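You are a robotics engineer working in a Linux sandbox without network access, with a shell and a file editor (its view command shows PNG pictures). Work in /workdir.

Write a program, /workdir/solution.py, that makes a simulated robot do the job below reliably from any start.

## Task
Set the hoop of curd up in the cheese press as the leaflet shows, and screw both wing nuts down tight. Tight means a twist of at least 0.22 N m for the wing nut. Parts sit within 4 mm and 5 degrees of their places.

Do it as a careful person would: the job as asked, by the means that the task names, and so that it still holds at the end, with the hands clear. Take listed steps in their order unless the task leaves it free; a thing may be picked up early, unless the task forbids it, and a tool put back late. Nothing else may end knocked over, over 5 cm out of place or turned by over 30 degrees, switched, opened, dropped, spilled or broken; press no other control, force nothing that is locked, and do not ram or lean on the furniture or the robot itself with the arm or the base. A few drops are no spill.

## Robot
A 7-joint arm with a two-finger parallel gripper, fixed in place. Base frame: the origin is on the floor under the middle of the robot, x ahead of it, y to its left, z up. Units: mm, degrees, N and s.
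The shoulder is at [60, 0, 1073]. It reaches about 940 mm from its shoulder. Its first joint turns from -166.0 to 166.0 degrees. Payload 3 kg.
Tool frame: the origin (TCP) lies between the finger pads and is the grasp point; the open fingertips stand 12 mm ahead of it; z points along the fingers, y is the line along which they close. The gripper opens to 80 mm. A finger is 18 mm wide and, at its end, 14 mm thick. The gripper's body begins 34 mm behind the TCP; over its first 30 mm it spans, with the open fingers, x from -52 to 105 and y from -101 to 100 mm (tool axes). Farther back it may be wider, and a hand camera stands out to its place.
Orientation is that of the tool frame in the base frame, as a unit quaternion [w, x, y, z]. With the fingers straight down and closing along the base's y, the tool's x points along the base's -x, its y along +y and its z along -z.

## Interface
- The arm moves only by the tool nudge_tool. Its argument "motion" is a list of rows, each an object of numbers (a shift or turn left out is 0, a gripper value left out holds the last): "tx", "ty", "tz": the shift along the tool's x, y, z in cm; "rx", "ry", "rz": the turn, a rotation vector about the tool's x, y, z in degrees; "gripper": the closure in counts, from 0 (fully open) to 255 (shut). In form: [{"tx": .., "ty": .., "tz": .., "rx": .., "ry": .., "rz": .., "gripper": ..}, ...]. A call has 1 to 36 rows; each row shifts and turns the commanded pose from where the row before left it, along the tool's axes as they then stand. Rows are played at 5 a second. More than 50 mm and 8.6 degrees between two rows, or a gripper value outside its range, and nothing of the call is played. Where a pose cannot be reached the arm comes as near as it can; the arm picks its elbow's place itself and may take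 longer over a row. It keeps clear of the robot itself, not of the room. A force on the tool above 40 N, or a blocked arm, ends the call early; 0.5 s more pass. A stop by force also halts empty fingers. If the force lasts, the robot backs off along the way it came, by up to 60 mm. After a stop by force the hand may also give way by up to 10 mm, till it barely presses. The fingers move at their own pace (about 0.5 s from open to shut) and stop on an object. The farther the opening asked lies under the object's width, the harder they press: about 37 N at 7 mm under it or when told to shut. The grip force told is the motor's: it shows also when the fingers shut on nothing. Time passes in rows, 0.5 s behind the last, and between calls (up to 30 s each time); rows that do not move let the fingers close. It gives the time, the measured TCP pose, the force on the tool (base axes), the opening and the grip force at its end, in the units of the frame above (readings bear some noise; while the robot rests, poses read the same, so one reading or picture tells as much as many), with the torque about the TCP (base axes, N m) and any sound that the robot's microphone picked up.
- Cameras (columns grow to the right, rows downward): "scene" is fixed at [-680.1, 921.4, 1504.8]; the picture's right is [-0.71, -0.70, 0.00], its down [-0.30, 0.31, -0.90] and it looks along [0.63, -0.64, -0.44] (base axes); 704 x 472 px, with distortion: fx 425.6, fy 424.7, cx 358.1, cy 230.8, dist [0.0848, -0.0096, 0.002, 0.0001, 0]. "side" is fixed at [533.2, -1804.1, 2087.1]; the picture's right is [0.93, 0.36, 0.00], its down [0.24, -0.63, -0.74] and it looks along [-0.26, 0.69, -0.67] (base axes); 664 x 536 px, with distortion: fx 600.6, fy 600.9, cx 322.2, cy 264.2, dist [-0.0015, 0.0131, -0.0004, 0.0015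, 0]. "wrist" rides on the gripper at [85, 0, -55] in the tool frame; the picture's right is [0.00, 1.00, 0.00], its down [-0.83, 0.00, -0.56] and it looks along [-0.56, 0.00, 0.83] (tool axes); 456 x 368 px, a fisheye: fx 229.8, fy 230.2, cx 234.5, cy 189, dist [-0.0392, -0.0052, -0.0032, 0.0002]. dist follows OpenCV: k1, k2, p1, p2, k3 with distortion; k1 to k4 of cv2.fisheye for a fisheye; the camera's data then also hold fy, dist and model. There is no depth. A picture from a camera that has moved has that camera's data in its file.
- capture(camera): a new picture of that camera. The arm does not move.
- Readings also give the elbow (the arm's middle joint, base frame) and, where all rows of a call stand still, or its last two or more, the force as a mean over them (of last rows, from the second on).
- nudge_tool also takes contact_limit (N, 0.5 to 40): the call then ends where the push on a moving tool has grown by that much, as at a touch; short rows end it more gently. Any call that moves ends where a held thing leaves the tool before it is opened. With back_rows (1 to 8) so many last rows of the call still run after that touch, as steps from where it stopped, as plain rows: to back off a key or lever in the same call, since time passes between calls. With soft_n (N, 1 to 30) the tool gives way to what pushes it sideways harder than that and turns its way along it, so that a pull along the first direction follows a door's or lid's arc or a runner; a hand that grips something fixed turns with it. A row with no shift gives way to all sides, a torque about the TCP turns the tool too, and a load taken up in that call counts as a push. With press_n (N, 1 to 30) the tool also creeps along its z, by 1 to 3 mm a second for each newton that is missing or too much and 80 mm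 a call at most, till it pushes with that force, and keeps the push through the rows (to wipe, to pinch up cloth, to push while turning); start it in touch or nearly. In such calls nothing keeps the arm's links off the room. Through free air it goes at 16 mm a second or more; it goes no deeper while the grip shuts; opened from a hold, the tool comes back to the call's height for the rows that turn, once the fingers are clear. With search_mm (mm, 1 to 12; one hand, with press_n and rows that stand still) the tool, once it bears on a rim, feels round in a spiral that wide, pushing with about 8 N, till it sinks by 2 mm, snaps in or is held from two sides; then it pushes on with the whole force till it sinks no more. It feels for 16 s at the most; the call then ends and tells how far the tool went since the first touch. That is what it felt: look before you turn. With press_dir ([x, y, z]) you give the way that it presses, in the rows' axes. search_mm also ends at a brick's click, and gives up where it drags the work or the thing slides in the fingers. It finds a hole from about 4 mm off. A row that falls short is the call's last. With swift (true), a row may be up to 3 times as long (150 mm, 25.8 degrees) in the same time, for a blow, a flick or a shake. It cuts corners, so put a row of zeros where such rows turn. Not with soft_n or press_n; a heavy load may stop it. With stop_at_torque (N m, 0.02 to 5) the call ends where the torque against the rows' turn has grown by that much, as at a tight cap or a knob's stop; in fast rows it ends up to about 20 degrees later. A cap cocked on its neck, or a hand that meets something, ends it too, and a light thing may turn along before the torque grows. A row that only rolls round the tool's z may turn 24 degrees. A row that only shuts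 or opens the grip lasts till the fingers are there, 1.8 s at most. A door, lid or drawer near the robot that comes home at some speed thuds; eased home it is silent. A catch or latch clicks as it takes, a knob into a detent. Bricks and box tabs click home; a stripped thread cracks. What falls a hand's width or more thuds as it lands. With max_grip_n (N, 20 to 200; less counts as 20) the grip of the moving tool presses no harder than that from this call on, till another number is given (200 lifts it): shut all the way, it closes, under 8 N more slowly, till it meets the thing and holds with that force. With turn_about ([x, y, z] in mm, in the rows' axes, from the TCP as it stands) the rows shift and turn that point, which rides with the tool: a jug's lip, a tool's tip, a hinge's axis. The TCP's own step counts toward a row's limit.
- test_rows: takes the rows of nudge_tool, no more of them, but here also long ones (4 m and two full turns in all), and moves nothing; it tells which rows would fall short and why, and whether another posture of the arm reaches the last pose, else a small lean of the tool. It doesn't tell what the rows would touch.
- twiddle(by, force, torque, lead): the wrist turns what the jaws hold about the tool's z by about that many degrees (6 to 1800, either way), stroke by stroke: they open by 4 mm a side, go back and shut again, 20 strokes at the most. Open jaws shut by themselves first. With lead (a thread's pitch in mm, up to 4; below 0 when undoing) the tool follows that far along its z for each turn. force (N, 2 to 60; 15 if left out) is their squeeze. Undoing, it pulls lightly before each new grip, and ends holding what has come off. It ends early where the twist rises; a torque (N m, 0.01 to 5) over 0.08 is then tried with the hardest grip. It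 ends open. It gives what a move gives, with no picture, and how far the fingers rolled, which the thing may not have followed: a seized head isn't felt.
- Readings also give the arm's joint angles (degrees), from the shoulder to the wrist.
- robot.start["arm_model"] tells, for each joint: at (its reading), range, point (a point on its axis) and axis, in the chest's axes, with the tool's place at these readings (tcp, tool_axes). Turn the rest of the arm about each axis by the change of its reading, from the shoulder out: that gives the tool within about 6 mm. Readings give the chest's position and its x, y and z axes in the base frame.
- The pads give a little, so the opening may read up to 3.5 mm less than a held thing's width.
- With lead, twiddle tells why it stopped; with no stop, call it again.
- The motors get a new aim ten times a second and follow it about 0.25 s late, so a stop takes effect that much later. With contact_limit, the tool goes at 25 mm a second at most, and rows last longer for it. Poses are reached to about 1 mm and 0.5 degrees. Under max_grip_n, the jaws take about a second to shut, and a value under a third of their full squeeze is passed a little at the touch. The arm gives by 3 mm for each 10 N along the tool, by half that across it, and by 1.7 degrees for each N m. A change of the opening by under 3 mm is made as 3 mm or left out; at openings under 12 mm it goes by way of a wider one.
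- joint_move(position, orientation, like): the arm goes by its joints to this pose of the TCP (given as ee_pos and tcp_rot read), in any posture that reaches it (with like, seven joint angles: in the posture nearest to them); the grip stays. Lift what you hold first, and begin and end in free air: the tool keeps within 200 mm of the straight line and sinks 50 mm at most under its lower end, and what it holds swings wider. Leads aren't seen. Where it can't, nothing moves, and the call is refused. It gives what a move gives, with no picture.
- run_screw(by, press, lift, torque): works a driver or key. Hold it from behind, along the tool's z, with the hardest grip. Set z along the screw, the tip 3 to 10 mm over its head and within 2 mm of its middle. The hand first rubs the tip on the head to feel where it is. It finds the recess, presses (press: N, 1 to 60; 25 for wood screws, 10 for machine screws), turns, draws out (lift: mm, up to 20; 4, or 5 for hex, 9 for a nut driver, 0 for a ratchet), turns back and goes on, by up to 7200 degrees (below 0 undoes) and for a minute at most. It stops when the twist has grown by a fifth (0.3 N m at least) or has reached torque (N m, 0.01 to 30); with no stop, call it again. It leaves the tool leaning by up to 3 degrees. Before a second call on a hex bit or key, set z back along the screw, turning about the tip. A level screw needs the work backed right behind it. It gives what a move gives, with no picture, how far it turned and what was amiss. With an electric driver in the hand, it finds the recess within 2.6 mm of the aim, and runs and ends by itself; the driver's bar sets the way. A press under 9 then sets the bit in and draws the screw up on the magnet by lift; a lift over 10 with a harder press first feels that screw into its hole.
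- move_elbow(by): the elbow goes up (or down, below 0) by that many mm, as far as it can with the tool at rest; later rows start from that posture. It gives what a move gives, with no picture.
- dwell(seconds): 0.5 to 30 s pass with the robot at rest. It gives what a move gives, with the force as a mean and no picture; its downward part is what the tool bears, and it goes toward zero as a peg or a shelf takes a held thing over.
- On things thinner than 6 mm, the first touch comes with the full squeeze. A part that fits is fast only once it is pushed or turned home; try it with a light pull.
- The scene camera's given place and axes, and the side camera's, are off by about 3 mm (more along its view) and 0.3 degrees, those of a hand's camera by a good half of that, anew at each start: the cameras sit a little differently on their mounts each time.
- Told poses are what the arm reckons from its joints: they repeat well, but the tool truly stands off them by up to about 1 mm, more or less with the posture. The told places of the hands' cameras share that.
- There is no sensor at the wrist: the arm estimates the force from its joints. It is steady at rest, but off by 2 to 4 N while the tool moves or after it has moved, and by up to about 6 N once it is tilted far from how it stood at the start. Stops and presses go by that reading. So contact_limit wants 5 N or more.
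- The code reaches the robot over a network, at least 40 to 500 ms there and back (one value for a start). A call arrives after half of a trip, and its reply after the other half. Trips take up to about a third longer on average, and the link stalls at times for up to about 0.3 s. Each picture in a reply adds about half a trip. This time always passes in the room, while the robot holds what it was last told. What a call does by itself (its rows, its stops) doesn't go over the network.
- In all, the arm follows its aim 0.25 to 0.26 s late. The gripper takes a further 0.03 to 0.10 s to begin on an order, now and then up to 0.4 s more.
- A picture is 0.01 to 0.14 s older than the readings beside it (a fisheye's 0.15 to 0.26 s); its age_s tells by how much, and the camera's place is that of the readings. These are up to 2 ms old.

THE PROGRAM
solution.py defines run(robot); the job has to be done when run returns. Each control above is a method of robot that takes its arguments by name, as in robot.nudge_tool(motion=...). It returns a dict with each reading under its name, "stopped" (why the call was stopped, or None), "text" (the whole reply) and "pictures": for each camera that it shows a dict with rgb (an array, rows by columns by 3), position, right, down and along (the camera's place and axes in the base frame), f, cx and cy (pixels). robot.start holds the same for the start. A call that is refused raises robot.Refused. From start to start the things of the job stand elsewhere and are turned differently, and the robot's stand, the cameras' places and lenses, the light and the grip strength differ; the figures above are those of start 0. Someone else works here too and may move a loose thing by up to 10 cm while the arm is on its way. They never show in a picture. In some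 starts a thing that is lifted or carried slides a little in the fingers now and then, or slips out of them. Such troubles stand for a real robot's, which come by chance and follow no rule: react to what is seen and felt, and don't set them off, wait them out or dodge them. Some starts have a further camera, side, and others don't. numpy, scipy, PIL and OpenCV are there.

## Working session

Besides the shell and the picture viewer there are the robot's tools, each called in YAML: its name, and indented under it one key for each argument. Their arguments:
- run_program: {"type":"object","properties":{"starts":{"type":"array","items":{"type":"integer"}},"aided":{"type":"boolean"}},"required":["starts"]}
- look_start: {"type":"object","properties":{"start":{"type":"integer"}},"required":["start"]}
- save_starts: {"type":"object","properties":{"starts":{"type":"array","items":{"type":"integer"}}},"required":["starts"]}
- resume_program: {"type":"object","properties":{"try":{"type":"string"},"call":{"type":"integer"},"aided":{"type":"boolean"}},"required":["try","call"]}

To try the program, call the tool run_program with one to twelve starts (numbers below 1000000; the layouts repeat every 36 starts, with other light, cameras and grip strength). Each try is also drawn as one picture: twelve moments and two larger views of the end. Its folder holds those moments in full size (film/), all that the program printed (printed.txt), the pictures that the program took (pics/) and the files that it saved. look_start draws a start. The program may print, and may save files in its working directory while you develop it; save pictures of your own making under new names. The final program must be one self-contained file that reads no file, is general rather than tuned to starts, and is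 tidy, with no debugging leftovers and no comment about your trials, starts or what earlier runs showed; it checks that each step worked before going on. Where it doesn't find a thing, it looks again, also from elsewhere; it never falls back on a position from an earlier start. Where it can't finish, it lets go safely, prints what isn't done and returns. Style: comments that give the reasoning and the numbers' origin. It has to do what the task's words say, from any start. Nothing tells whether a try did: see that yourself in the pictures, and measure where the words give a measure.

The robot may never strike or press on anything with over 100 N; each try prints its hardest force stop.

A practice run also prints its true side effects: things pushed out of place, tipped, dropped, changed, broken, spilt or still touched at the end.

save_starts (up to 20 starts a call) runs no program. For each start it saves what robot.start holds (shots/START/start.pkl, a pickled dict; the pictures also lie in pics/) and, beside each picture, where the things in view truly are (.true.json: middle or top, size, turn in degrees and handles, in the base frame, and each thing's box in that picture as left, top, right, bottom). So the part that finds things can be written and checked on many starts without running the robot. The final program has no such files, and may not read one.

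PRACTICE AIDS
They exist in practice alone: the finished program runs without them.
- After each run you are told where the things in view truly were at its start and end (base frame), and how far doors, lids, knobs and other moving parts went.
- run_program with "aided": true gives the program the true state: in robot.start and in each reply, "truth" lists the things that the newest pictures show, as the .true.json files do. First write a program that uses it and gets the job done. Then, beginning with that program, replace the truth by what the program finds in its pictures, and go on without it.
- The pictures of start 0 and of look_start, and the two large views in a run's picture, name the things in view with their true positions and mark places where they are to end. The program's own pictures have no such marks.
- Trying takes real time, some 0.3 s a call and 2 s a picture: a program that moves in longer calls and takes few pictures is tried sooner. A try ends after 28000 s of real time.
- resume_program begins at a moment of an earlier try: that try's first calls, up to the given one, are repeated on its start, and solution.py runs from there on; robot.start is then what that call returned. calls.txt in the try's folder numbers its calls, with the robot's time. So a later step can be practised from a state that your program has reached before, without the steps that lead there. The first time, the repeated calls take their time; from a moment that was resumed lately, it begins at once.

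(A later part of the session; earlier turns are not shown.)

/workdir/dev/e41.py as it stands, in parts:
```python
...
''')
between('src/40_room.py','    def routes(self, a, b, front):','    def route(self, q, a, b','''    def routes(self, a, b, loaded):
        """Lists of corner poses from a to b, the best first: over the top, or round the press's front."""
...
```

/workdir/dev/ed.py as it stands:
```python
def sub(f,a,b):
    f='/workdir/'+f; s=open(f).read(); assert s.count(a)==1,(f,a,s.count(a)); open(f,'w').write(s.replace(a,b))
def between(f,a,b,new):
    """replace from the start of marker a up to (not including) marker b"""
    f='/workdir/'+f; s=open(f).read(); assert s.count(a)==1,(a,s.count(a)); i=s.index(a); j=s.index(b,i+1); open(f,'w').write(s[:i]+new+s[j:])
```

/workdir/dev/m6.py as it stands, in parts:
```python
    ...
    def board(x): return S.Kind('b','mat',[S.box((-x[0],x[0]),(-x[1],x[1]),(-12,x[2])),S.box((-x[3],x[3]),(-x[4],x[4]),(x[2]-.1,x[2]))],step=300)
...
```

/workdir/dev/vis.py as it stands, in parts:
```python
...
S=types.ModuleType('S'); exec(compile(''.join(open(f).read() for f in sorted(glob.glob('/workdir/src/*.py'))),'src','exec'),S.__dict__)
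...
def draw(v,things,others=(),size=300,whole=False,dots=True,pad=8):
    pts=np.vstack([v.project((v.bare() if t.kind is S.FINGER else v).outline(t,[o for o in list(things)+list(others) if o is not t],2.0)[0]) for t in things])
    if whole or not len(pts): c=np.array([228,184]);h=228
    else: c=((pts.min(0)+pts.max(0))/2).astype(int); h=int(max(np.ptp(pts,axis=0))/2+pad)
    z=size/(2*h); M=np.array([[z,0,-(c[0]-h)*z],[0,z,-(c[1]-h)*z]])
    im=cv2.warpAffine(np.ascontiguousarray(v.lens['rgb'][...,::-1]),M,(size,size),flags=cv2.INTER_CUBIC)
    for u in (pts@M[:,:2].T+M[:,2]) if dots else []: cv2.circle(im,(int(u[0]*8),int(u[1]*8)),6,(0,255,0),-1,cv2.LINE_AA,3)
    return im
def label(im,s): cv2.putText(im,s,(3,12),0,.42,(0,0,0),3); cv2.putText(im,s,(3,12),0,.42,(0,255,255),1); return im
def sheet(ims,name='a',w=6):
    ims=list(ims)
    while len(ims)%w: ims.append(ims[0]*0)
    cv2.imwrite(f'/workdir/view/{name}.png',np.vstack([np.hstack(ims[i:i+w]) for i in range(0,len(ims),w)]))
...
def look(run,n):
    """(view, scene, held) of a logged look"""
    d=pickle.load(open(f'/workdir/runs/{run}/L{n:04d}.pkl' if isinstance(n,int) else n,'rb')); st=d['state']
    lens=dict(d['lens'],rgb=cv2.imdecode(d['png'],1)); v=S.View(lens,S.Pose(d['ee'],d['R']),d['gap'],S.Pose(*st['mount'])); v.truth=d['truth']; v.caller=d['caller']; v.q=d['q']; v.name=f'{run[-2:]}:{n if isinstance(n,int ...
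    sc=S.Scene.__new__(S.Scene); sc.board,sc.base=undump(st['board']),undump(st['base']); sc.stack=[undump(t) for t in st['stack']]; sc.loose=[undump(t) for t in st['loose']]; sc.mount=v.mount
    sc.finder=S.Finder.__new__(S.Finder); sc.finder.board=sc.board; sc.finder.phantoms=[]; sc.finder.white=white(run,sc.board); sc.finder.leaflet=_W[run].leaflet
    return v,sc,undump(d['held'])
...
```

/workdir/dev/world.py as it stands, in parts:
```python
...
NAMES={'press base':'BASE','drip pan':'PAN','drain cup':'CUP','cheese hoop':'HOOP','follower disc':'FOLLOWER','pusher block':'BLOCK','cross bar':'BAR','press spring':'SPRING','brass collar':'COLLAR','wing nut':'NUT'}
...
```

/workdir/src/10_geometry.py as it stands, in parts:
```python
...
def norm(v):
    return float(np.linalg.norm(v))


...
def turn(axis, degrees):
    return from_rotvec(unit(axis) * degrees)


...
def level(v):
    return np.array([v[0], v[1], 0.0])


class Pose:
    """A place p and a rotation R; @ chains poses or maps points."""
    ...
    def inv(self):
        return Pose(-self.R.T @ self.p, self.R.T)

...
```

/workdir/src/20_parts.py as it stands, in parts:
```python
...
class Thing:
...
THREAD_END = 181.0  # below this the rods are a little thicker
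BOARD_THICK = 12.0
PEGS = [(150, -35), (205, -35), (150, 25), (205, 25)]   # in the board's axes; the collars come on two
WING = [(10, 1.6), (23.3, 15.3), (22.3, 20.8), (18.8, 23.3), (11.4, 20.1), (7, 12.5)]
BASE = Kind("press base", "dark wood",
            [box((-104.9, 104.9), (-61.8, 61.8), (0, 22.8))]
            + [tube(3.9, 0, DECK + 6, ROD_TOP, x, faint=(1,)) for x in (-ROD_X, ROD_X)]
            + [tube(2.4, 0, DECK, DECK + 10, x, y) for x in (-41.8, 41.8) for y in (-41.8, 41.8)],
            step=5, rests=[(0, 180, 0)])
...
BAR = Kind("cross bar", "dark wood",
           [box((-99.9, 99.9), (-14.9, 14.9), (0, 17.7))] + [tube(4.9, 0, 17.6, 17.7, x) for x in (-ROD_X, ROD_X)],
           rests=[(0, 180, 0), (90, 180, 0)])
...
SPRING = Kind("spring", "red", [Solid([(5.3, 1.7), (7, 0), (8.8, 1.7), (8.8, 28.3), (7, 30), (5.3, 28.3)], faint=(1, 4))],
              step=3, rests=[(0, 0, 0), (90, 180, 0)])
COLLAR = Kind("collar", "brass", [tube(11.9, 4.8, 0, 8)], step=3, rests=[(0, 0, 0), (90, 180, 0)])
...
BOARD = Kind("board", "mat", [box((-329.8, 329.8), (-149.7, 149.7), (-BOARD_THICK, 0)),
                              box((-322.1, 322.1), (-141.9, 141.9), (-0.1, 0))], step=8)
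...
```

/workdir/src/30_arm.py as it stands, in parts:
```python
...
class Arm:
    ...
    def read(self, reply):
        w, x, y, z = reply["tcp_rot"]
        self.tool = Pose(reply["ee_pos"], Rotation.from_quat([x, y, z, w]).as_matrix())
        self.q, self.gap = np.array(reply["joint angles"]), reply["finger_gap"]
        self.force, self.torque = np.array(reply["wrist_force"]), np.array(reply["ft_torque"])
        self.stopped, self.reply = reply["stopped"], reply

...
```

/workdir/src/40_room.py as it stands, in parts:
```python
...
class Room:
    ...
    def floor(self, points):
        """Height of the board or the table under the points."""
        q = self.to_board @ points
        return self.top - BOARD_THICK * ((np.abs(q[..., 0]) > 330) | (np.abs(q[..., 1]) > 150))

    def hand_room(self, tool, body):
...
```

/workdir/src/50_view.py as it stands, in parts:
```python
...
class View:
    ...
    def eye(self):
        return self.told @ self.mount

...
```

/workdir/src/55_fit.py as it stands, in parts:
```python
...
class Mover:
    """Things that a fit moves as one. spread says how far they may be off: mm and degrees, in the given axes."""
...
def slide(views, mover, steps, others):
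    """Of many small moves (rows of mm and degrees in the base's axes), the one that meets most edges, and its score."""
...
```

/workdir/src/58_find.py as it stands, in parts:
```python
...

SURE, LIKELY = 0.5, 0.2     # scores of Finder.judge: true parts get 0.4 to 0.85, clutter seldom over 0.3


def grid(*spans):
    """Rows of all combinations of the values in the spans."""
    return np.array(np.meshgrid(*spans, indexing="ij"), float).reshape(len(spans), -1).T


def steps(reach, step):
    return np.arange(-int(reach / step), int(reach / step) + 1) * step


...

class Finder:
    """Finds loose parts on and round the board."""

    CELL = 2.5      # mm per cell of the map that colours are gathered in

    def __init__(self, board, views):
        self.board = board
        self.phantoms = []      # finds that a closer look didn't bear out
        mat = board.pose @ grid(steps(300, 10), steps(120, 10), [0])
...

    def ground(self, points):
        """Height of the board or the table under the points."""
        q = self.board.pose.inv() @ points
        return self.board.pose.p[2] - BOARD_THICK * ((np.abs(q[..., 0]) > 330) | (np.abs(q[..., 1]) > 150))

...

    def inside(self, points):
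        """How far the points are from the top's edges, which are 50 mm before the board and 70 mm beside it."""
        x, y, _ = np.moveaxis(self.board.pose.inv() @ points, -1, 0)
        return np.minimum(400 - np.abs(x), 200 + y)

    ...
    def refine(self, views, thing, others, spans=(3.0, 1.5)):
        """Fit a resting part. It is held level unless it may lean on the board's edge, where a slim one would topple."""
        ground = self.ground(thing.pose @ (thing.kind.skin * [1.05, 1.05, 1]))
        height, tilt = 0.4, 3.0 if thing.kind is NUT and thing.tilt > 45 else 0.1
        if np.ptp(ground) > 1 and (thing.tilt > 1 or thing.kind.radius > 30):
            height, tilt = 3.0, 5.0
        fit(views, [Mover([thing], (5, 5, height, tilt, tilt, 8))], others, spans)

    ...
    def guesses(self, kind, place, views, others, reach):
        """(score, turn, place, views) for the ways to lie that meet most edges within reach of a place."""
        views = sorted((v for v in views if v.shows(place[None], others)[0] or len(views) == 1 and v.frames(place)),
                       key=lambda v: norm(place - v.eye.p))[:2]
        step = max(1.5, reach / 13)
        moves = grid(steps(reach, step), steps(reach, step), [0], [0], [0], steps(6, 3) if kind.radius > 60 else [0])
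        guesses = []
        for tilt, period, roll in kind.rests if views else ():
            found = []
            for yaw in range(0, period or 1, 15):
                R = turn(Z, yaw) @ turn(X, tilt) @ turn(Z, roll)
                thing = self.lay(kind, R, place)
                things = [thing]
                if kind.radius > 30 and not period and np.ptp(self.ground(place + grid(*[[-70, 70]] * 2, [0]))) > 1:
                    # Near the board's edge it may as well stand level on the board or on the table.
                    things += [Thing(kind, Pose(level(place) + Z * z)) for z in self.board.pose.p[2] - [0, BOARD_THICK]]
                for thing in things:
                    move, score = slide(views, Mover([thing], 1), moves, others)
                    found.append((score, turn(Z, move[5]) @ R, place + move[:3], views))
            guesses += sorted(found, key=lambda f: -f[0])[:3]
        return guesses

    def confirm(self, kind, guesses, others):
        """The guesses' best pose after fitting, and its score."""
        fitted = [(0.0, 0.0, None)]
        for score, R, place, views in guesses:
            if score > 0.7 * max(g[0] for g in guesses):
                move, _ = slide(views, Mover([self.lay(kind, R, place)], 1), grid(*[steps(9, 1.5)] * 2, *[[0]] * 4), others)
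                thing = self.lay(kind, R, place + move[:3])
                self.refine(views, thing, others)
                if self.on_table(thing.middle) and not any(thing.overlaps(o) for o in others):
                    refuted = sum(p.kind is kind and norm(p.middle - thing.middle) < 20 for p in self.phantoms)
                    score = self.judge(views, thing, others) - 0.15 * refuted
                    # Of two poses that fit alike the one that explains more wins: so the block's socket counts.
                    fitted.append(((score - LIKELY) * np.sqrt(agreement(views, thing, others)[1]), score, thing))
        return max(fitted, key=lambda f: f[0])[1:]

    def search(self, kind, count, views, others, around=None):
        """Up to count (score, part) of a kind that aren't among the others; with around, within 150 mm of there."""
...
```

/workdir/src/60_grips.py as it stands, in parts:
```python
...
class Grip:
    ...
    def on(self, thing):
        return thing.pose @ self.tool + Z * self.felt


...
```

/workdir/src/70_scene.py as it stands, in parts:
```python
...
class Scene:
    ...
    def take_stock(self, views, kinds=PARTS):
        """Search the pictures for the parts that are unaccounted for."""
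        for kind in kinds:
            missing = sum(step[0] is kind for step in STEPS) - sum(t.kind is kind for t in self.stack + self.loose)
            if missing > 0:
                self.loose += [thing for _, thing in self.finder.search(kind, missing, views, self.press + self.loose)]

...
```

```bash
cd /workdir && python3 dev/drops.py 039 2>&1 | grep -iE "bar|follower" | cut -c1-220; cat dev/off.py; sed -n 1,40p dev/vis.py; cat /tmp/f0.txt
```

```text
180 94 inj  follower from  [ 93.7  38.9 270.3] -> [131 172  30]t48 | pick TROUBLE the follower isn't in sight
182 96 inj  follower from  [-73.1 -69.7 109.5] -> [-40 -59  31]t17 | pick TROUBLE the follower isn't in sight
185 131 REAL cross bar from  [ -29.  -130.6   32.1] -> [  15 -123    9]t0 | relocate cross bar tilt0.6/0 err[1.8 0.7 0.2] dyaw0.4 mo
185 154 inj  cross bar from  [  77.5 -100.1   91.4] -> [  31 -115    9]t0 | relocate cross bar tilt0.4/0 err[1.9 0.2 0. ] dyaw0.2 mo
188 95 inj  follower from  [ 164.3 -129.6   78.3] -> [ 209 -131   20]t0 | relocate follower tilt0.2/0 err[-0.   0.3 -0.2] moved 1.
188 163 inj  cross bar from  [ -76.3 -129.4   29.1] -> [ -55 -129    9]t0 | relocate cross bar tilt0.0/0 err[ 1.   0.6 -0.6] dyaw0.1
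188 187 inj  cross bar from  [-198.2   -0.8  226.2] -> [-201    1   22]t7 | relocate cross bar tilt0.0/7 err[ -2.1   2.1 -13.2] dyaw
203 276 inj  cross bar from  [-125.4 -130.9   61.6] -> [ -94 -132    9]t0 | relocate cross bar tilt0.0/0 err[-1.4  1.4  0.4] dyaw-0.
203 300 inj  cross bar from  [-125.8   14.5  270. ] -> [-170    9   24]t9 | pick TROUBLE the cross bar isn't in sight
206 118 inj  follower from  [-39.7  29.7 270.2] -> [  23 -318 -732]t0 | pick TROUBLE the follower isn't in sight
213 114 REAL follower from  [292.3  42.6  78.2] -> [291  93  20]t0 | relocate follower tilt0.7/0 err[ 0.6  0.2 -1. ] moved 2.
213 285 REAL cross bar from  [ -23.7 -130.4   30.5] -> [  11 -129    9]t0 | relocate cross bar tilt0.1/0 err[ 1.1 -0.6 -0.8] dyaw0.0
# offline Job at a logged look: job(run, call)
from vis import *
def job(run,n,leaflet=None):
    d=pickle.load(open(f'/workdir/runs/{run}/L{n:04d}.pkl','rb')); st=d['state']
    j=S.Job(types.SimpleNamespace(start=world.start(0))); sc=j.scene; a=j.arm
    sc.board,sc.base=undump(st['board']),undump(st['base']); sc.stack=[undump(t) for t in st['stack']]; sc.loose=[undump(t) for t in st['loose']]
    sc.finder=S.Finder.__new__(S.Finder); sc.finder.board=sc.board; sc.finder.phantoms=[]; sc.finder.leaflet=undump(st['leaflet'])
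    a.tool=a.aim=S.Pose(d['ee'],d['R']); a.q=d['q']; a.gap=d['gap']; j.held=undump(d['held'])
    return j
import sys,time,glob,pickle,os; sys.path[:0]=['/workdir','/workdir/dev']
import numpy as np, cv2, types
np.set_printoptions(precision=2,suppress=True,linewidth=200)
S=types.ModuleType('S'); exec(compile(''.join(open(f).read() for f in sorted(glob.glob('/workdir/src/*.py'))),'src','exec'),S.__dict__)
import world
def load(f,mount=None):
    d=pickle.load(open(f,'rb')); v=S.View(d['pictures']['wrist'],S.Pose(d['ee'],d['R']),d['gap'],mount or S.Pose()); v.name=f.split('/')[-1][:-4]; v.truth=d.get('truth'); return v
def truths(v): return [world.convert(S,t) for t in v.truth if t['name'] in world.NAMES]
def draw(v,things,others=(),size=300,whole=False,dots=True,pad=8):
    pts=np.vstack([v.project((v.bare() if t.kind is S.FINGER else v).outline(t,[o for o in list(things)+list(others) if o is not t],2.0)[0]) for t in things])
    if whole or not len(pts): c=np.array([228,184]);h=228
    else: c=((pts.min(0)+pts.max(0))/2).astype(int); h=int(max(np.ptp(pts,axis=0))/2+pad)
    z=size/(2*h); M=np.array([[z,0,-(c[0]-h)*z],[0,z,-(c[1]-h)*z]])
    im=cv2.warpAffine(np.ascontiguousarray(v.lens['rgb'][...,::-1]),M,(size,size),flags=cv2.INTER_CUBIC)
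    for u in (pts@M[:,:2].T+M[:,2]) if dots else []: cv2.circle(im,(int(u[0]*8),int(u[1]*8)),6,(0,255,0),-1,cv2.LINE_AA,3)
    return im
def label(im,s): cv2.putText(im,s,(3,12),0,.42,(0,0,0),3); cv2.putText(im,s,(3,12),0,.42,(0,255,255),1); return im
def sheet(ims,name='a',w=6):
    ims=list(ims)
    while len(ims)%w: ims.append(ims[0]*0)
    cv2.imwrite(f'/workdir/view/{name}.png',np.vstack([np.hstack(ims[i:i+w]) for i in range(0,len(ims),w)]))
def mvec(m): return np.r_[m.p,S.rotvec(m.R)]
def mounter(p=None,spread=(1.5,1.5,2,.25,.25,.25)): return S.Mover([S.Thing(S.FINGER,p or S.Pose())],spread,centre=np.zeros(3))
KINDS={k.name:k for k in (S.BASE,S.PAN,S.CUP,S.HOOP,S.FOLLOWER,S.BLOCK,S.BAR,S.SPRING,S.COLLAR,S.NUT,S.BOARD,S.LEAFLET)}
def undump(d): return d and S.Thing(KINDS[d[0]],S.Pose(d[1],d[2]))
def look(run,n):
    """(view, scene, held) of a logged look"""
    d=pickle.load(open(f'/workdir/runs/{run}/L{n:04d}.pkl' if isinstance(n,int) else n,'rb')); st=d['state']
    lens=dict(d['lens'],rgb=cv2.imdecode(d['png'],1)); v=S.View(lens,S.Pose(d['ee'],d['R']),d['gap'],S.Pose(*st['mount'])); v.truth=d['truth']; v.caller=d['caller']; v.q=d['q']; v.name=f'{run[-2:]}:{n if isinstance(n,int) else int(n[-8:-4])}'
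    sc=S.Scene.__new__(S.Scene); sc.board,sc.base=undump(st['board']),undump(st['base']); sc.stack=[undump(t) for t in st['stack']]; sc.loose=[undump(t) for t in st['loose']]; sc.mount=v.mount
    sc.finder=S.Finder.__new__(S.Finder); sc.finder.board=sc.board; sc.finder.phantoms=[]; sc.finder.white=white(run,sc.board); sc.finder.leaflet=_W[run].leaflet
    return v,sc,undump(d['held'])
_W={}
def white(run,board):
    if run not in _W:
        ds=[pickle.load(open(f,'rb')) for f in sorted(glob.glob(f'/workdir/runs/{run}/L*.pkl'))[:4]]
        b=undump(ds[-1]['state']['board'])
        _W[run]=S.Finder(b,[S.View(dict(d['lens'],rgb=cv2.imdecode(d['png'],1)),S.Pose(d['ee'],d['R']),d['gap']) for d in ds[:3]])
    return _W[run].white
def looks(run,caller=None):
```

```bash
cd /workdir && cat > /tmp/e3.py <<'EOF'
import sys; sys.path.insert(0,'/workdir/dev')
from ed import *
F='src/58_find.py'
between(F,'''    def ground(self, points):''','''    def inside(self, points):''','''    def ground(self, points, base=None):
        """Height of the table, the board or, if given, the press's base under the points."""
        off_board = (np.abs(self.board.pose.inv() @ points) > BOARD_SPAN).any(-1)
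        on_base = base is not None and (np.abs(base.pose.inv() @ points) < BASE_SPAN).all(-1)
        return self.board.pose.p[2] - BOARD_THICK * off_board + BASE_THICK * on_base

    def lay(self, kind, R, place, base=None):
        """The part, turned by R, at rest with its middle over the place; it leans if a step's edge is under it."""
        def heights(R):
            points = place + (kind.skin - kind.middle) @ R.T
            ground = self.ground(points, base)
            return points[:, 2] - ground, ground > self.ground(place, base) + 1

        on_board = self.board.pose.inv() @ place
        step, span = (base, BASE_SPAN) if base and (np.abs(on_board) < BOARD_SPAN).all() else (self.board, BOARD_SPAN)
        local = step.pose.inv() @ place
        outward = step.pose.R @ (np.sign(local) * (np.abs(local) > span))
        room, over_step = heights(R)
        for _ in range(0 if kind is SPRING and R[2, 2] > 0.9 else 20):
            if not over_step.any() or over_step.all() or room[over_step].min() >= room[~over_step].min() - 0.3:
                break
            R = turn(np.cross(Z, outward), 1.5) @ R
            room, over_step = heights(R)
        on_peg = kind is COLLAR and min(norm(on_board[:2] - peg) for peg in PEGS[:2]) < 9
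        return Thing(kind, Pose(place - R @ kind.middle + Z * (12.0 * on_peg - room.min()), R))

    @staticmethod
    def prop(kind, others):
        """The press's base, if a part of this kind is large enough to come to rest with one side on it."""
        return next((t for t in others if t.kind is BASE and kind.radius > 30), None)

''')
sub(F,'''        """Fit a resting part. It is held level unless it may lean on the board's edge, where a slim one would topple."""
        ground = self.ground(thing.pose @ (thing.kind.skin * [1.05, 1.05, 1]))
''','''        """Fit a resting part. It is held level unless it may lean on a step's edge, where a slim one would topple."""
        ground = self.ground(thing.pose @ (thing.kind.skin * [1.05, 1.05, 1]), self.prop(thing.kind, others))
''')
sub(F,'''"""(score, turn, place, views) for the ways''','''"""(score, turn, place, prop, views) for the ways''')
sub(F,'''        guesses = []
        for tilt''','''        guesses, base = [], self.prop(kind, others)
        for tilt''')
between(F,'''                thing = self.lay(kind, R, place)
                things = [thing]''','''            guesses += sorted''','''                things = [(self.lay(kind, R, place), None)]
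                if kind.radius > 30 and not period and np.ptp(self.ground(place + grid(*[[-70, 70]] * 2, [0]))) > 1:
                    # Near the board's edge it may as well stand level on the board or on the table.
                    things += [(Thing(kind, Pose(level(place) + Z * z)), None) for z in self.board.pose.p[2] - [0, BOARD_THICK]]
                if base and self.ground(things[0][0].pose @ kind.skin, base).max() > self.board.pose.p[2] + 1:
                    things.append((self.lay(kind, R, place, base), base))
                for thing, prop in things:
                    move, score = slide(views, Mover([thing], 1), moves, others)
                    found.append((score, turn(Z, move[5]) @ R, place + move[:3], prop, views))
''')
sub(F,'''        for score, R, place, views in guesses:''','''        for score, R, place, prop, views in guesses:''')
sub(F,'''                move, _ = slide(views, Mover([self.lay(kind, R, place)], 1), grid(*[steps(9, 1.5)] * 2, *[[0]] * 4), others)
                thing = self.lay(kind, R, place + move[:3])
''','''                rough = Mover([self.lay(kind, R, place, prop)], 1)
                move, _ = slide(views, rough, grid(*[steps(9, 1.5)] * 2, *[[0]] * 4), others)
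                thing = self.lay(kind, R, place + move[:3], prop)
''')
P='src/20_parts.py'
sub(P,'''BOARD_THICK = 12.0
''','''BOARD_THICK, BASE_THICK = 12.0, 22.8
BOARD_SPAN = (330, 150, np.inf)     # half its length and width
BASE_SPAN = (100, 57, np.inf)       # 5 mm less than half, so that what stands next to it isn't taken to lean on it
''')
sub(P,'''(-61.8, 61.8), (0, 22.8))]''','''(-61.8, 61.8), (0, BASE_THICK))]''')
sub('src/40_room.py','''        q = self.to_board @ points
        return self.top - BOARD_THICK * ((np.abs(q[..., 0]) > 330) | (np.abs(q[..., 1]) > 150))
''','''        return self.top - BOARD_THICK * (np.abs(self.to_board @ points) > BOARD_SPAN).any(-1)
''')
EOF
cp src/58_find.py /tmp/58_old.py; python3 /tmp/e3.py; sed -n 40,60p dev/vis.py; for s in 182 188 203; do echo == $s; grep -n -A14 "DROP" runs/039_start$s/log.txt | grep -E "DROP|survey|TROUBLE" | cut -c1-120 | head -8; ls runs/039_start$s/L*.pkl | sed 's/.*L//; s/.pkl//' | tr '\n' ' '; echo; done; cat /tmp/f0.txt
```

```text
def looks(run,caller=None):
    for f in sorted(glob.glob(f'/workdir/runs/{run}/L*.pkl')):
        if caller is None or pickle.load(open(f,'rb'))['caller']==caller: yield look(run,f)
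== 182
48:[  95  154.3] DROP follower at [-73.  -69.7 109.5]
49-[  96  156.2] check_grip TROUBLE the follower isn't in the fingers
50-[  96  156.2] pick TROUBLE the follower isn't in the fingers
51-[  96  156.2] put_in TROUBLE the follower isn't in the fingers
55-[ 111  179.4] survey 
0004 0008 0012 0016 0025 0037 0041 0050 0058 0062 0071 0083 0089 0103 0107 0111 0114 0118 0122 0126 0130 0134 0138 0142 0146 0151 0155 0159 0162 0166 0170 0174 0178 0182 0186 0190 0194 0199 0203 0207 0210 0214 0218 0222 0226 0230 0234 0238 0242 0247 0251 0255 0258 0262 0266 0270 0274 0278 0282 0288 0292 0297 0301 0305 0308 0312 0316 0320 0324 0328 0332 0336 0340 
== 188
47:[  94  142.1] DROP follower at [ 164.7 -129.8   78.5]
48-[  95  143.1] check_grip TROUBLE the follower isn't in the fingers
49-[  95  143.1] pick TROUBLE the follower isn't in the fingers
50-[  95  143.1] put_in TROUBLE the follower isn't in the fingers
53-[ 108  158.1] survey 
87:[ 162  244.8] DROP cross bar at [ -76.1 -129.3   29. ]
88-[ 163  245.8] check_grip TROUBLE the cross bar isn't in the fingers
89-[ 163  245.8] pick TROUBLE the cross bar isn't in the fingers
0004 0008 0012 0016 0025 0037 0041 0049 0059 0063 0072 0084 0088 0100 0104 0108 0112 0120 0129 0133 0142 0152 0156 0168 0172 0176 0180 0190 0194 0198 0203 0207 0211 0215 0225 0228 0235 0239 0243 0247 0251 0255 0260 0264 0268 0274 0278 0283 0288 0292 0296 0300 0304 0309 
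== 203
59:[ 115  181.4] DROP pusher block at [159.5  39.2 164.8]
60-[ 116  182.4] check_grip TROUBLE the pusher block isn't in the fingers
69-[ 127  196.8] put_in TROUBLE the pusher block isn't in the fingers
72-[ 140  214.3] survey 
134:[ 275  492.6] DROP cross bar at [-125.6 -130.7   61.7]
135-[ 276  493.7] check_grip TROUBLE the cross bar isn't in the fingers
136-[ 276  493.7] pick TROUBLE the cross bar isn't in the fingers
137-[ 276  493.7] put_in TROUBLE the cross bar isn't in the fingers
0004 0008 0012 0016 0024 0036 0040 0049 0061 0065 0073 0085 0089 0098 0105 0109 0119 0123 0127 0132 0136 0140 0144 0148 0152 0162 0166 0170 0175 0179 0183 0187 0191 0195 0199 0208 0218 0222 0226 0230 0238 0246 0254 0265 0269 0281 0285 0289 0293 0303 0307 0311 0316 0320 0324 0327 0331 0335 0339 0343 0347 0351 0355 0359 0364 0368 0372 0375 0379 0383 0387 0391 0395 0399 0403 0407 0412 0416 0420 0423 0427 0431 0435 0439 0443 0447 0451 0455 0460 0464 0468 0471 0475 0479 0483 0487 0491 0495 0499 0503 
```

```bash
cd /workdir/dev && cat > t_lean.py <<'EOF'
from vis import *
cases=[('039_start182',(103,107,111),S.FOLLOWER),('039_start188',(190,194,198),S.BAR),('039_start203',(303,307,311),S.BAR)]
ims=[]
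for run,ns,kind in cases:
    L=[look(run,n) for n in ns]; views=[l[0] for l in L]; sc=L[-1][1]
    others=[t for t in sc.press+sc.loose if t.kind is not kind]
    t0=time.time(); found=sc.finder.search(kind,1,views,others)
    tr=[t for v in views for t in v.truth if world.NAMES.get(t['name'])==kind.name or t['name'].startswith(kind.name)][:1]
    print(run,[(round(s,2),t.middle,round(t.tilt,1)) for s,t in found],[(t['centre'],t['tilt']) for t in tr],round(time.time()-t0,1))
    for s,t in found: ims+=[label(draw(v,[t],others),run[-3:]) for v in views]
sheet(ims,w=3)
EOF
OMP_NUM_THREADS=1 python3 t_lean.py; cat /tmp/f0.txt
```

```text
039_start182 [] [([528.0, 336.0, 783.0], 17)] 0.4
039_start188 [(np.float64(0.76), array([351.41, 598.92, 769.51]), 8.1)] [([350.0, 599.0, 774.0], 7)] 1.2
039_start203 [(np.float64(0.81), array([305.84, 655.42, 777.81]), 7.4)] [([308.0, 654.0, 776.0], 9)] 1.8
```

```bash
cd /workdir/dev && cat > t_lean2.py <<'EOF'
from vis import *
run,ns,kind='039_start182',(103,107,111),S.FOLLOWER
L=[look(run,n) for n in ns]; views=[l[0] for l in L]; sc=L[-1][1]
others=[t for t in sc.press+sc.loose if t.kind is not kind]
print([(t.kind.name,sc.board.pose.inv()@t.middle) for t in others])
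spots,reach=sc.finder.spots(kind,views,others); print(sc.board.pose.inv()@spots,reach)
true=np.array([528.0, 336.0, 783.0]); print(sc.board.pose.inv()@true)
for p in list(spots[:3])+[true]:
    g=sc.finder.guesses(kind,p,views,others,reach); print([(round(x[0],2),sc.board.pose.inv()@x[2],x[3] is not None) for x in g])
    s,t=sc.finder.confirm(kind,g,others); print(s,t and (t.middle,t.tilt))
t=sc.finder.lay(kind,np.eye(3),true,sc.base); print(t.middle,t.tilt)
sheet([draw(v,[t],others,size=400,pad=30) for v in views],w=3)
EOF
OMP_NUM_THREADS=1 python3 t_lean2.py
```

```text
[('press base', array([ -1.92,  39.54, 109.87])), ('drip pan', array([-3.98, 38.24, 32.85])), ('drain cup', array([-1.42, 38.82, 43.13])), ('hoop', array([-0.94, 39.29, 78.43])), ('cross bar', array([ 39.38, -99.88,   8.57])), ('pusher block', array([280.46,  -9.96,  17.65])), ('spring', array([205.5 ,  24.98,  15.08])), ('spring', array([ -51.91, -179.33,   -3.77])), ('collar', array([150.16, -35.01,  15.61])), ('collar', array([205.07, -35.21,  15.7 ])), ('wing nut', array([269.01, -55.15,  11.58])), ('wing nut', array([347.12, -51.59,  -0.23]))]
[[-40.   -57.5   19.99]] 20.21
[-39.73 -58.69  31.2 ]
[(np.float64(0.51), array([-38.91, -67.4 ,  19.99]), True), (np.float64(0.49), array([-38.9 , -60.8 ,  19.99]), False), (np.float64(0.49), array([-38.9 , -60.8 ,  19.99]), False)]
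0.0 None
[(np.float64(0.49), array([-38.63, -59.79,  31.2 ]), False), (np.float64(0.49), array([-38.63, -59.79,  31.2 ]), False), (np.float64(0.37), array([-41.92, -47.7 ,  31.2 ]), False)]
0.780279419370657 (array([529.06, 335.82, 780.61]), 16.255211223860858)
[528.   336.   771.79] 0.00011459665254114654
```

View /workdir/view/a.png

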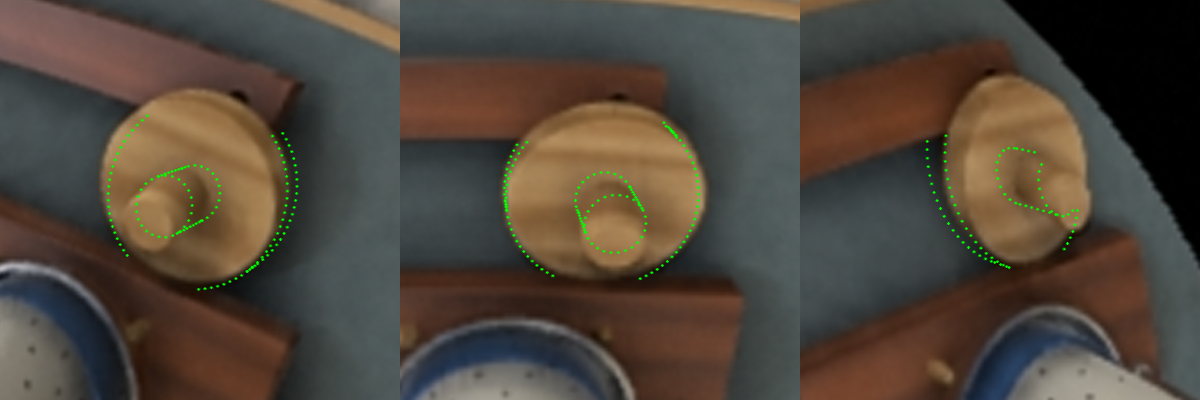

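```bash
cd /workdir && cat > /tmp/e4.py <<'EOF'
import sys; sys.path.insert(0,'/workdir/dev')
from ed import *
F='src/58_find.py'
between(F,'''    def ground(self, points, base=None):''','''    def inside(self, points):''','''    def ground(self, points, prop=None):
        """Height of the table, the board or the prop under the points."""
        height = self.board.pose.p[2] - BOARD_THICK * outward(self.board, points).any(-1)
        return np.where(outward(prop, points).any(-1), height, prop.pose.p[2] + SLABS[prop.kind][2]) if prop else height

    def lay(self, kind, R, place, prop=None):
        """The part, turned by R, at rest with its middle over the place. It leans on the board's or the prop's edge."""
        def heights(R):
            points = place + (kind.skin - kind.middle) @ R.T
            ground = self.ground(points, prop)
            return points[:, 2] - ground, ground > self.ground(place, prop) + 1

        room, over_step = heights(R)
        for _ in range(0 if kind is SPRING and R[2, 2] > 0.9 else 20):
            if not over_step.any() or over_step.all() or room[over_step].min() >= room[~over_step].min() - 0.3:
                break
            R = turn(np.cross(Z, outward(prop or self.board, place)), 1.5) @ R
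            room, over_step = heights(R)
        on_peg = kind is COLLAR and min(norm(level(self.board.pose @ (*peg, 0) - place)) for peg in PEGS[:2]) < 9
        return Thing(kind, Pose(place - R @ kind.middle + Z * (12.0 * on_peg - room.min()), R))

    @staticmethod
    def props(thing, others):
        """The slabs under a large part: after a slip it may lie with one side on the press's base or on the bar."""
        return [t for t in others if thing.kind.radius > 30 and t.kind in SLABS and t.tilt < 5
                and not outward(t, thing.pose @ thing.kind.skin).any(-1).all()]

''')
sub(F,'''class Finder:''','''def outward(slab, points):
    """The way from a slab's nearest side or corner out to each point; zero for a point over the slab."""
    local = slab.pose.inv() @ points
    return (np.sign(local) * (np.abs(local) > (*SLABS[slab.kind][:2], np.inf))) @ slab.pose.R.T


class Finder:''')
sub(F,'''SURE, LIKELY = 0.5, 0.2     # scores of Finder.judge: true parts get 0.4 to 0.85, clutter seldom over 0.3
''','''SURE, LIKELY = 0.5, 0.2     # scores of Finder.judge: true parts get 0.4 to 0.85, clutter seldom over 0.3
# Half length, half width and top of what a part can lean on. The base and the bar count 5 mm less all round,
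# so that a part which stands next to them isn't taken to lean.
SLABS = {BOARD: (330, 150, 0), BASE: (100, 57, 22.8), BAR: (95, 10, 17.7)}
''')
sub(F,'''        ground = self.ground(thing.pose @ (thing.kind.skin * [1.05, 1.05, 1]), self.prop(thing.kind, others))
''','''        ground = self.ground(thing.pose @ (thing.kind.skin * [1.05, 1.05, 1]))
''')
sub(F,'''        if np.ptp(ground) > 1 and (thing.tilt > 1 or thing.kind.radius > 30):''','''        if np.ptp(ground) > 1 and (thing.tilt > 1 or thing.kind.radius > 30) or self.props(thing, others):''')
sub(F,'''        guesses, base = [], self.prop(kind, others)
''','''        guesses = []
''')
between(F,'''                things = [(self.lay(kind, R, place), None)]''','''                for thing, prop in things:''','''                flat = self.lay(kind, R, place)
                things = [(flat, None)] + [(self.lay(kind, R, place, prop), prop) for prop in self.props(flat, others)]
                if kind.radius > 30 and not period and np.ptp(self.ground(place + grid(*[[-70, 70]] * 2, [0]))) > 1:
                    # Near the board's edge it may as well stand level on the board or on the table.
                    top = level(place) + Z * self.board.pose.p[2]
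                    things += [(Thing(kind, Pose(top - Z * drop)), None) for drop in (0, BOARD_THICK)]
''')
P='src/20_parts.py'
sub(P,'''BOARD_THICK, BASE_THICK = 12.0, 22.8
BOARD_SPAN = (330, 150, np.inf)     # half its length and width
BASE_SPAN = (100, 57, np.inf)       # 5 mm less than half, so that what stands next to it isn't taken to lean on it
''','''BOARD_THICK = 12.0
''')
sub(P,'''(-61.8, 61.8), (0, BASE_THICK))]''','''(-61.8, 61.8), (0, 22.8))]''')
sub('src/40_room.py','''        return self.top - BOARD_THICK * (np.abs(self.to_board @ points) > BOARD_SPAN).any(-1)
''','''        q = self.to_board @ points
        return self.top - BOARD_THICK * ((np.abs(q[..., 0]) > 330) | (np.abs(q[..., 1]) > 150))
''')
EOF
python3 /tmp/e4.py; cd dev;  OMP_NUM_THREADS=1 python3 t_lean.py; cat /tmp/f0.txt; ls /workdir/dev
```

```text
039_start182 [(np.float64(0.79), array([528.94, 335.95, 781.22]), 17.2)] [([528.0, 336.0, 783.0], 17)] 0.2
039_start188 [(np.float64(0.56), array([351.75, 599.12, 760.82]), 0.0)] [([350.0, 599.0, 774.0], 7)] 0.6
039_start203 [(np.float64(0.81), array([305.85, 655.38, 778.21]), 7.4)] [([308.0, 654.0, 776.0], 9)] 1.1
_a.py
_state.py
build.py
cam.py
drift.py
drop.py
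drops.py
e40.py
e41.py
e42.py
e43.py
e44.py
ed.py
exp1.py
exp2.py
exp3.py
exp4.py
exp5.py
exp6.py
fake.py
fall.sh
feas.py
lg.sh
lib0.py
log.py
m1.py
m2.py
m3.py
m4.py
m5.py
m6.py
m7.py
meas.py
mkres.py
nulls.py
off.py
par0.pkl
par1.pkl
sheet.py
slips.py
t1.py
t10.py
t11.py
t12.py
t13.py
t14.py
t15.py
t16.py
t17.py
t18.py
t2.py
t20.py
t21.py
t22.py
t23.py
t3.py
t4.py
t5.py
t6.py
t7.py
t8.py
t9.py
t_lean.py
t_lean2.py
tl.sh
truth.py
vis.py
world.py
x_break.py
x_creep.py
x_insp.py
x_nut.py
x_spin.py
```

```bash
cd /workdir && cat > /tmp/e5.py <<'EOF'
import sys; sys.path.insert(0,'/workdir/dev')
from ed import *
F='src/58_find.py'
between(F,'''    @staticmethod
    def props(thing, others):''','''    def inside(self, points):''','')
sub(F,'''class Finder:''','''def footprint(thing):
    """The part's points, spread a little for the error of its place."""
    return thing.pose @ (thing.kind.skin * [1.05, 1.05, 1])


def props(thing, others):
    """The slabs under a large part: after a slip it may lie with one side on the press's base or on the bar."""
    return [t for t in others if thing.kind.radius > 30 and t.kind in SLABS and t.tilt < 5
            and not outward(t, footprint(thing)).any(-1).all()]


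class Finder:''')
sub(F,'''        ground = self.ground(thing.pose @ (thing.kind.skin * [1.05, 1.05, 1]))
''','''        on_edge = np.ptp(self.ground(footprint(thing))) > 1
''')
sub(F,'''if np.ptp(ground) > 1 and (thing.tilt > 1 or thing.kind.radius > 30) or self.props(thing, others):''','''if on_edge and (thing.tilt > 1 or thing.kind.radius > 30) or props(thing, others):''')
sub(F,'''in self.props(flat, others)''','''in props(flat, others)''')
EOF
python3 /tmp/e5.py; cd dev;  OMP_NUM_THREADS=1 python3 t_lean.py; cat /tmp/f0.txt; cat t2.py | head -30; ls ../runs/034_start177/L*.pkl | head -5
```

```text
039_start182 [(np.float64(0.79), array([528.94, 335.95, 781.22]), 17.2)] [([528.0, 336.0, 783.0], 17)] 0.5
039_start188 [(np.float64(0.76), array([351.41, 598.92, 769.51]), 8.1)] [([350.0, 599.0, 774.0], 7)] 1.7
039_start203 [(np.float64(0.81), array([305.85, 655.38, 778.21]), 7.4)] [([308.0, 654.0, 776.0], 9)] 1.8
from vis import *
def err(t,P):
    o=min((p for p in P if p.kind is t.kind),key=lambda p:S.norm(p.middle-t.middle)); a=S.angle(t.pose.axis,o.pose.axis)
    if t.kind in(S.SPRING,S.COLLAR): a=min(a,180-a)
    if t.kind in(S.NUT,S.BAR,S.BASE): b=S.angle(t.pose.R[:,0],o.pose.R[:,0]); a=max(a,min(b,180-b)*(o.tilt<50))
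    return S.norm(t.middle-o.middle),a
def survey(d):
    V=[load(f) for f in sorted(glob.glob(d+'/sv*.pkl'))]; t0=time.time()
    b=S.Thing(S.BOARD,S.guess_board(V)); mv=S.Mover([b],1); mv.move(S.slide(V,mv,S.grid(S.steps(16,2),S.steps(16,2),[0],[0],[0],S.steps(2,1)),[])[0])
    m=mounter(); S.fit(V,[S.Mover([b],(5,5,.1,.02,.02,1))],[],(6,4,2),mount=m)
    F=S.Finder(b,V); T=[]; out=[]
    for k,n in ((S.BASE,1),(S.HOOP,1),(S.CUP,1),(S.PAN,1),(S.BAR,1),(S.FOLLOWER,1),(S.BLOCK,1),(S.SPRING,2),(S.COLLAR,2),(S.NUT,2)):
        f=F.search(k,n,V,T); T+=[t for _,t in f]; out+=[(k,)+x for x in f]+[(k,0,None)]*(n-len(f))
        if k is S.BASE: S.fit(V,[S.Mover([b],(5,5,.1,.02,.02,1)),S.Mover(T,(5,5,.1,.02,.02,1))],[],(2,1.5),mount=m)
    return V,b,F,T,out,m,time.time()-t0
if __name__=='__main__':
  ims=[]
  for d in sorted(glob.glob('/workdir/runs/013_*')):
    s=int(d.split('start')[1]); V,b,F,T,out,m,dt=survey(d); B,P=world.layout(S,s)
    print(s,f'{dt:.0f}s',F.white,' '.join(f"{k.name.split()[-1][:4]}:{sc:.2f}"+('!!' if t is None else '' if err(t,P)[0]<3 and err(t,P)[1]<8 else '(%.0f,%.0f)'%err(t,P)) for k,sc,t in out))
    for f in sorted(glob.glob(d+'/cl*.pkl')):
        v=load(f,m.things[0].pose); o=min(P,key=lambda p:S.norm(p.middle+S.Z*65-v.tool.p)); t0=time.time()
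        oth=[t for t in T if S.norm(t.middle-o.middle)>15]; r=F.search(o.kind,1,[v],oth,o.middle+[8,-5,0])
        if not r: print('   ',v.name,'none',end=''); continue
        sc,t=r[0]; print(f"   {o.kind.name.split()[-1][:4]}:{sc:.2f}(%.1f,%.0f)"%err(t,P),end='')
        if o.kind is S.NUT or o.tilt>3: ims.append(label(draw(v,[t],oth,200),f'{s} {sc:.2f}'))
    print()
  sheet(ims,w=9)
../runs/034_start177/L0004.pkl
../runs/034_start177/L0008.pkl
../runs/034_start177/L0012.pkl
../runs/034_start177/L0016.pkl
../runs/034_start177/L0023.pkl
```

```bash
cd /workdir/dev && cat > t_reg.py <<'EOF'
from vis import *
import vis
old=types.ModuleType('O'); exec(compile(''.join(open('/tmp/58_old.py' if '58_' in f else f).read() for f in sorted(glob.glob('/workdir/src/*.py'))),'src','exec'),old.__dict__)
ns={}; exec(open('/tmp/58_old.py').read(),dict(S.__dict__),ns) if 0 else None
g=dict(S.__dict__); exec(open('/tmp/58_old.py').read(),g); Old=g['Finder']
for run in sorted(os.path.basename(d) for p in sys.argv[1:] for d in glob.glob(f'/workdir/runs/{p}*')):
    fs=sorted(glob.glob(f'/workdir/runs/{run}/L*.pkl'))
    v4,sc,_=look(run,fs[3])
    if not sc.loose: v4,sc,_=look(run,fs[5])
    views=[look(run,f)[0] for f in fs[:3]]
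    for v in views: v.mount=v4.mount
    res=[]
    for cls in (Old,S.Finder):
        f=cls.__new__(cls); f.__dict__.update(sc.finder.__dict__); sc.finder=f; sc.loose=[]; sc.stack=[]; t0=time.time(); sc.take_stock(views); res.append((sc.loose,time.time()-t0))
    (a,ta),(b,tb)=res
    d=[(x.kind.name,round(S.norm(x.middle-y.middle),1),round(x.tilt),round(y.tilt)) for x,y in zip(a,b) if S.norm(x.middle-y.middle)>.5 or abs(x.tilt-y.tilt)>1]
    print(run,len(a),len(b),f'{ta:.1f} {tb:.1f}',d,flush=True)
EOF
OMP_NUM_THREADS=1 timeout 500 python3 t_reg.py 034_start1[4-7]; cat /tmp/f0.txt
```

```text
034_start146 12 12 12.7 11.0 []
034_start155 12 12 18.2 14.5 []
034_start161 12 12 7.0 7.6 []
034_start165 12 12 11.1 11.8 []
034_start168 12 12 10.6 11.2 []
034_start171 12 12 8.2 8.9 []
034_start172 12 12 8.8 9.2 []
034_start174 12 12 9.7 10.2 []
034_start175 12 12 7.6 8.2 []
034_start177 12 12 9.5 9.8 []
0 ok sim556 cpu22 spri:20/20 nolow:spri
1 ok sim580 cpu13 foll:50/50 JM spri:20/20 JM
2 ok sim608 cpu24 foll>MAT:44/50 JM JM JM spri_L:0/90[9s] nut>MAT:0/0
3 ok sim583 cpu20 spri:30/30 JM nut>MAT:10/10
4 ok sim584 cpu26 pan:12/12[9s] JM JM JM nolow:nut low[4s] JM
5 ok sim557 cpu15 spri:14/14
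6 ok sim575 cpu15 foll:30/40 JM bar>MAT:0/0 nolow:bar bar:14/14 JM JM
7 ok sim548 cpu61 bar:14/14 spri:20/20[44s] low[4s]
8 ok sim556 cpu20 cup:0/0[6s] spri:30/30[3s]
9 ok sim578 cpu24 spri_L:10/100[7s] nut>MAT:20/20
10 ok sim574 cpu29 spri_L:30/120 JM low[13s]
11 ok sim643 cpu31 spri:40/40[14s] spri:30/30 nut>MAT:10/10 JM nut_L>MAT:10/80 INSP3 nut_L>MAT:10/80
12 ok sim553 cpu12 spri:20/20 JM
13 ok sim604 cpu24 cup:0/0[7s] foll:25/40 JM JM nut>MAT:10/10[4s] JM nolow:nut
14 ok sim577 cpu63 spri:30/30[48s] nut>MAT:0/0
15 ok sim566 cpu35 cup:0/0[7s] foll:17/20 low[9s] bar>MAT:0/0 JM bar:14/14 spri:30/30[3s] spri:20/20
16 ok sim580 cpu36 spri_L:0/90[5s] low[8s] JM
17 ok sim575 cpu18 JM nut>MAT:20/20
```

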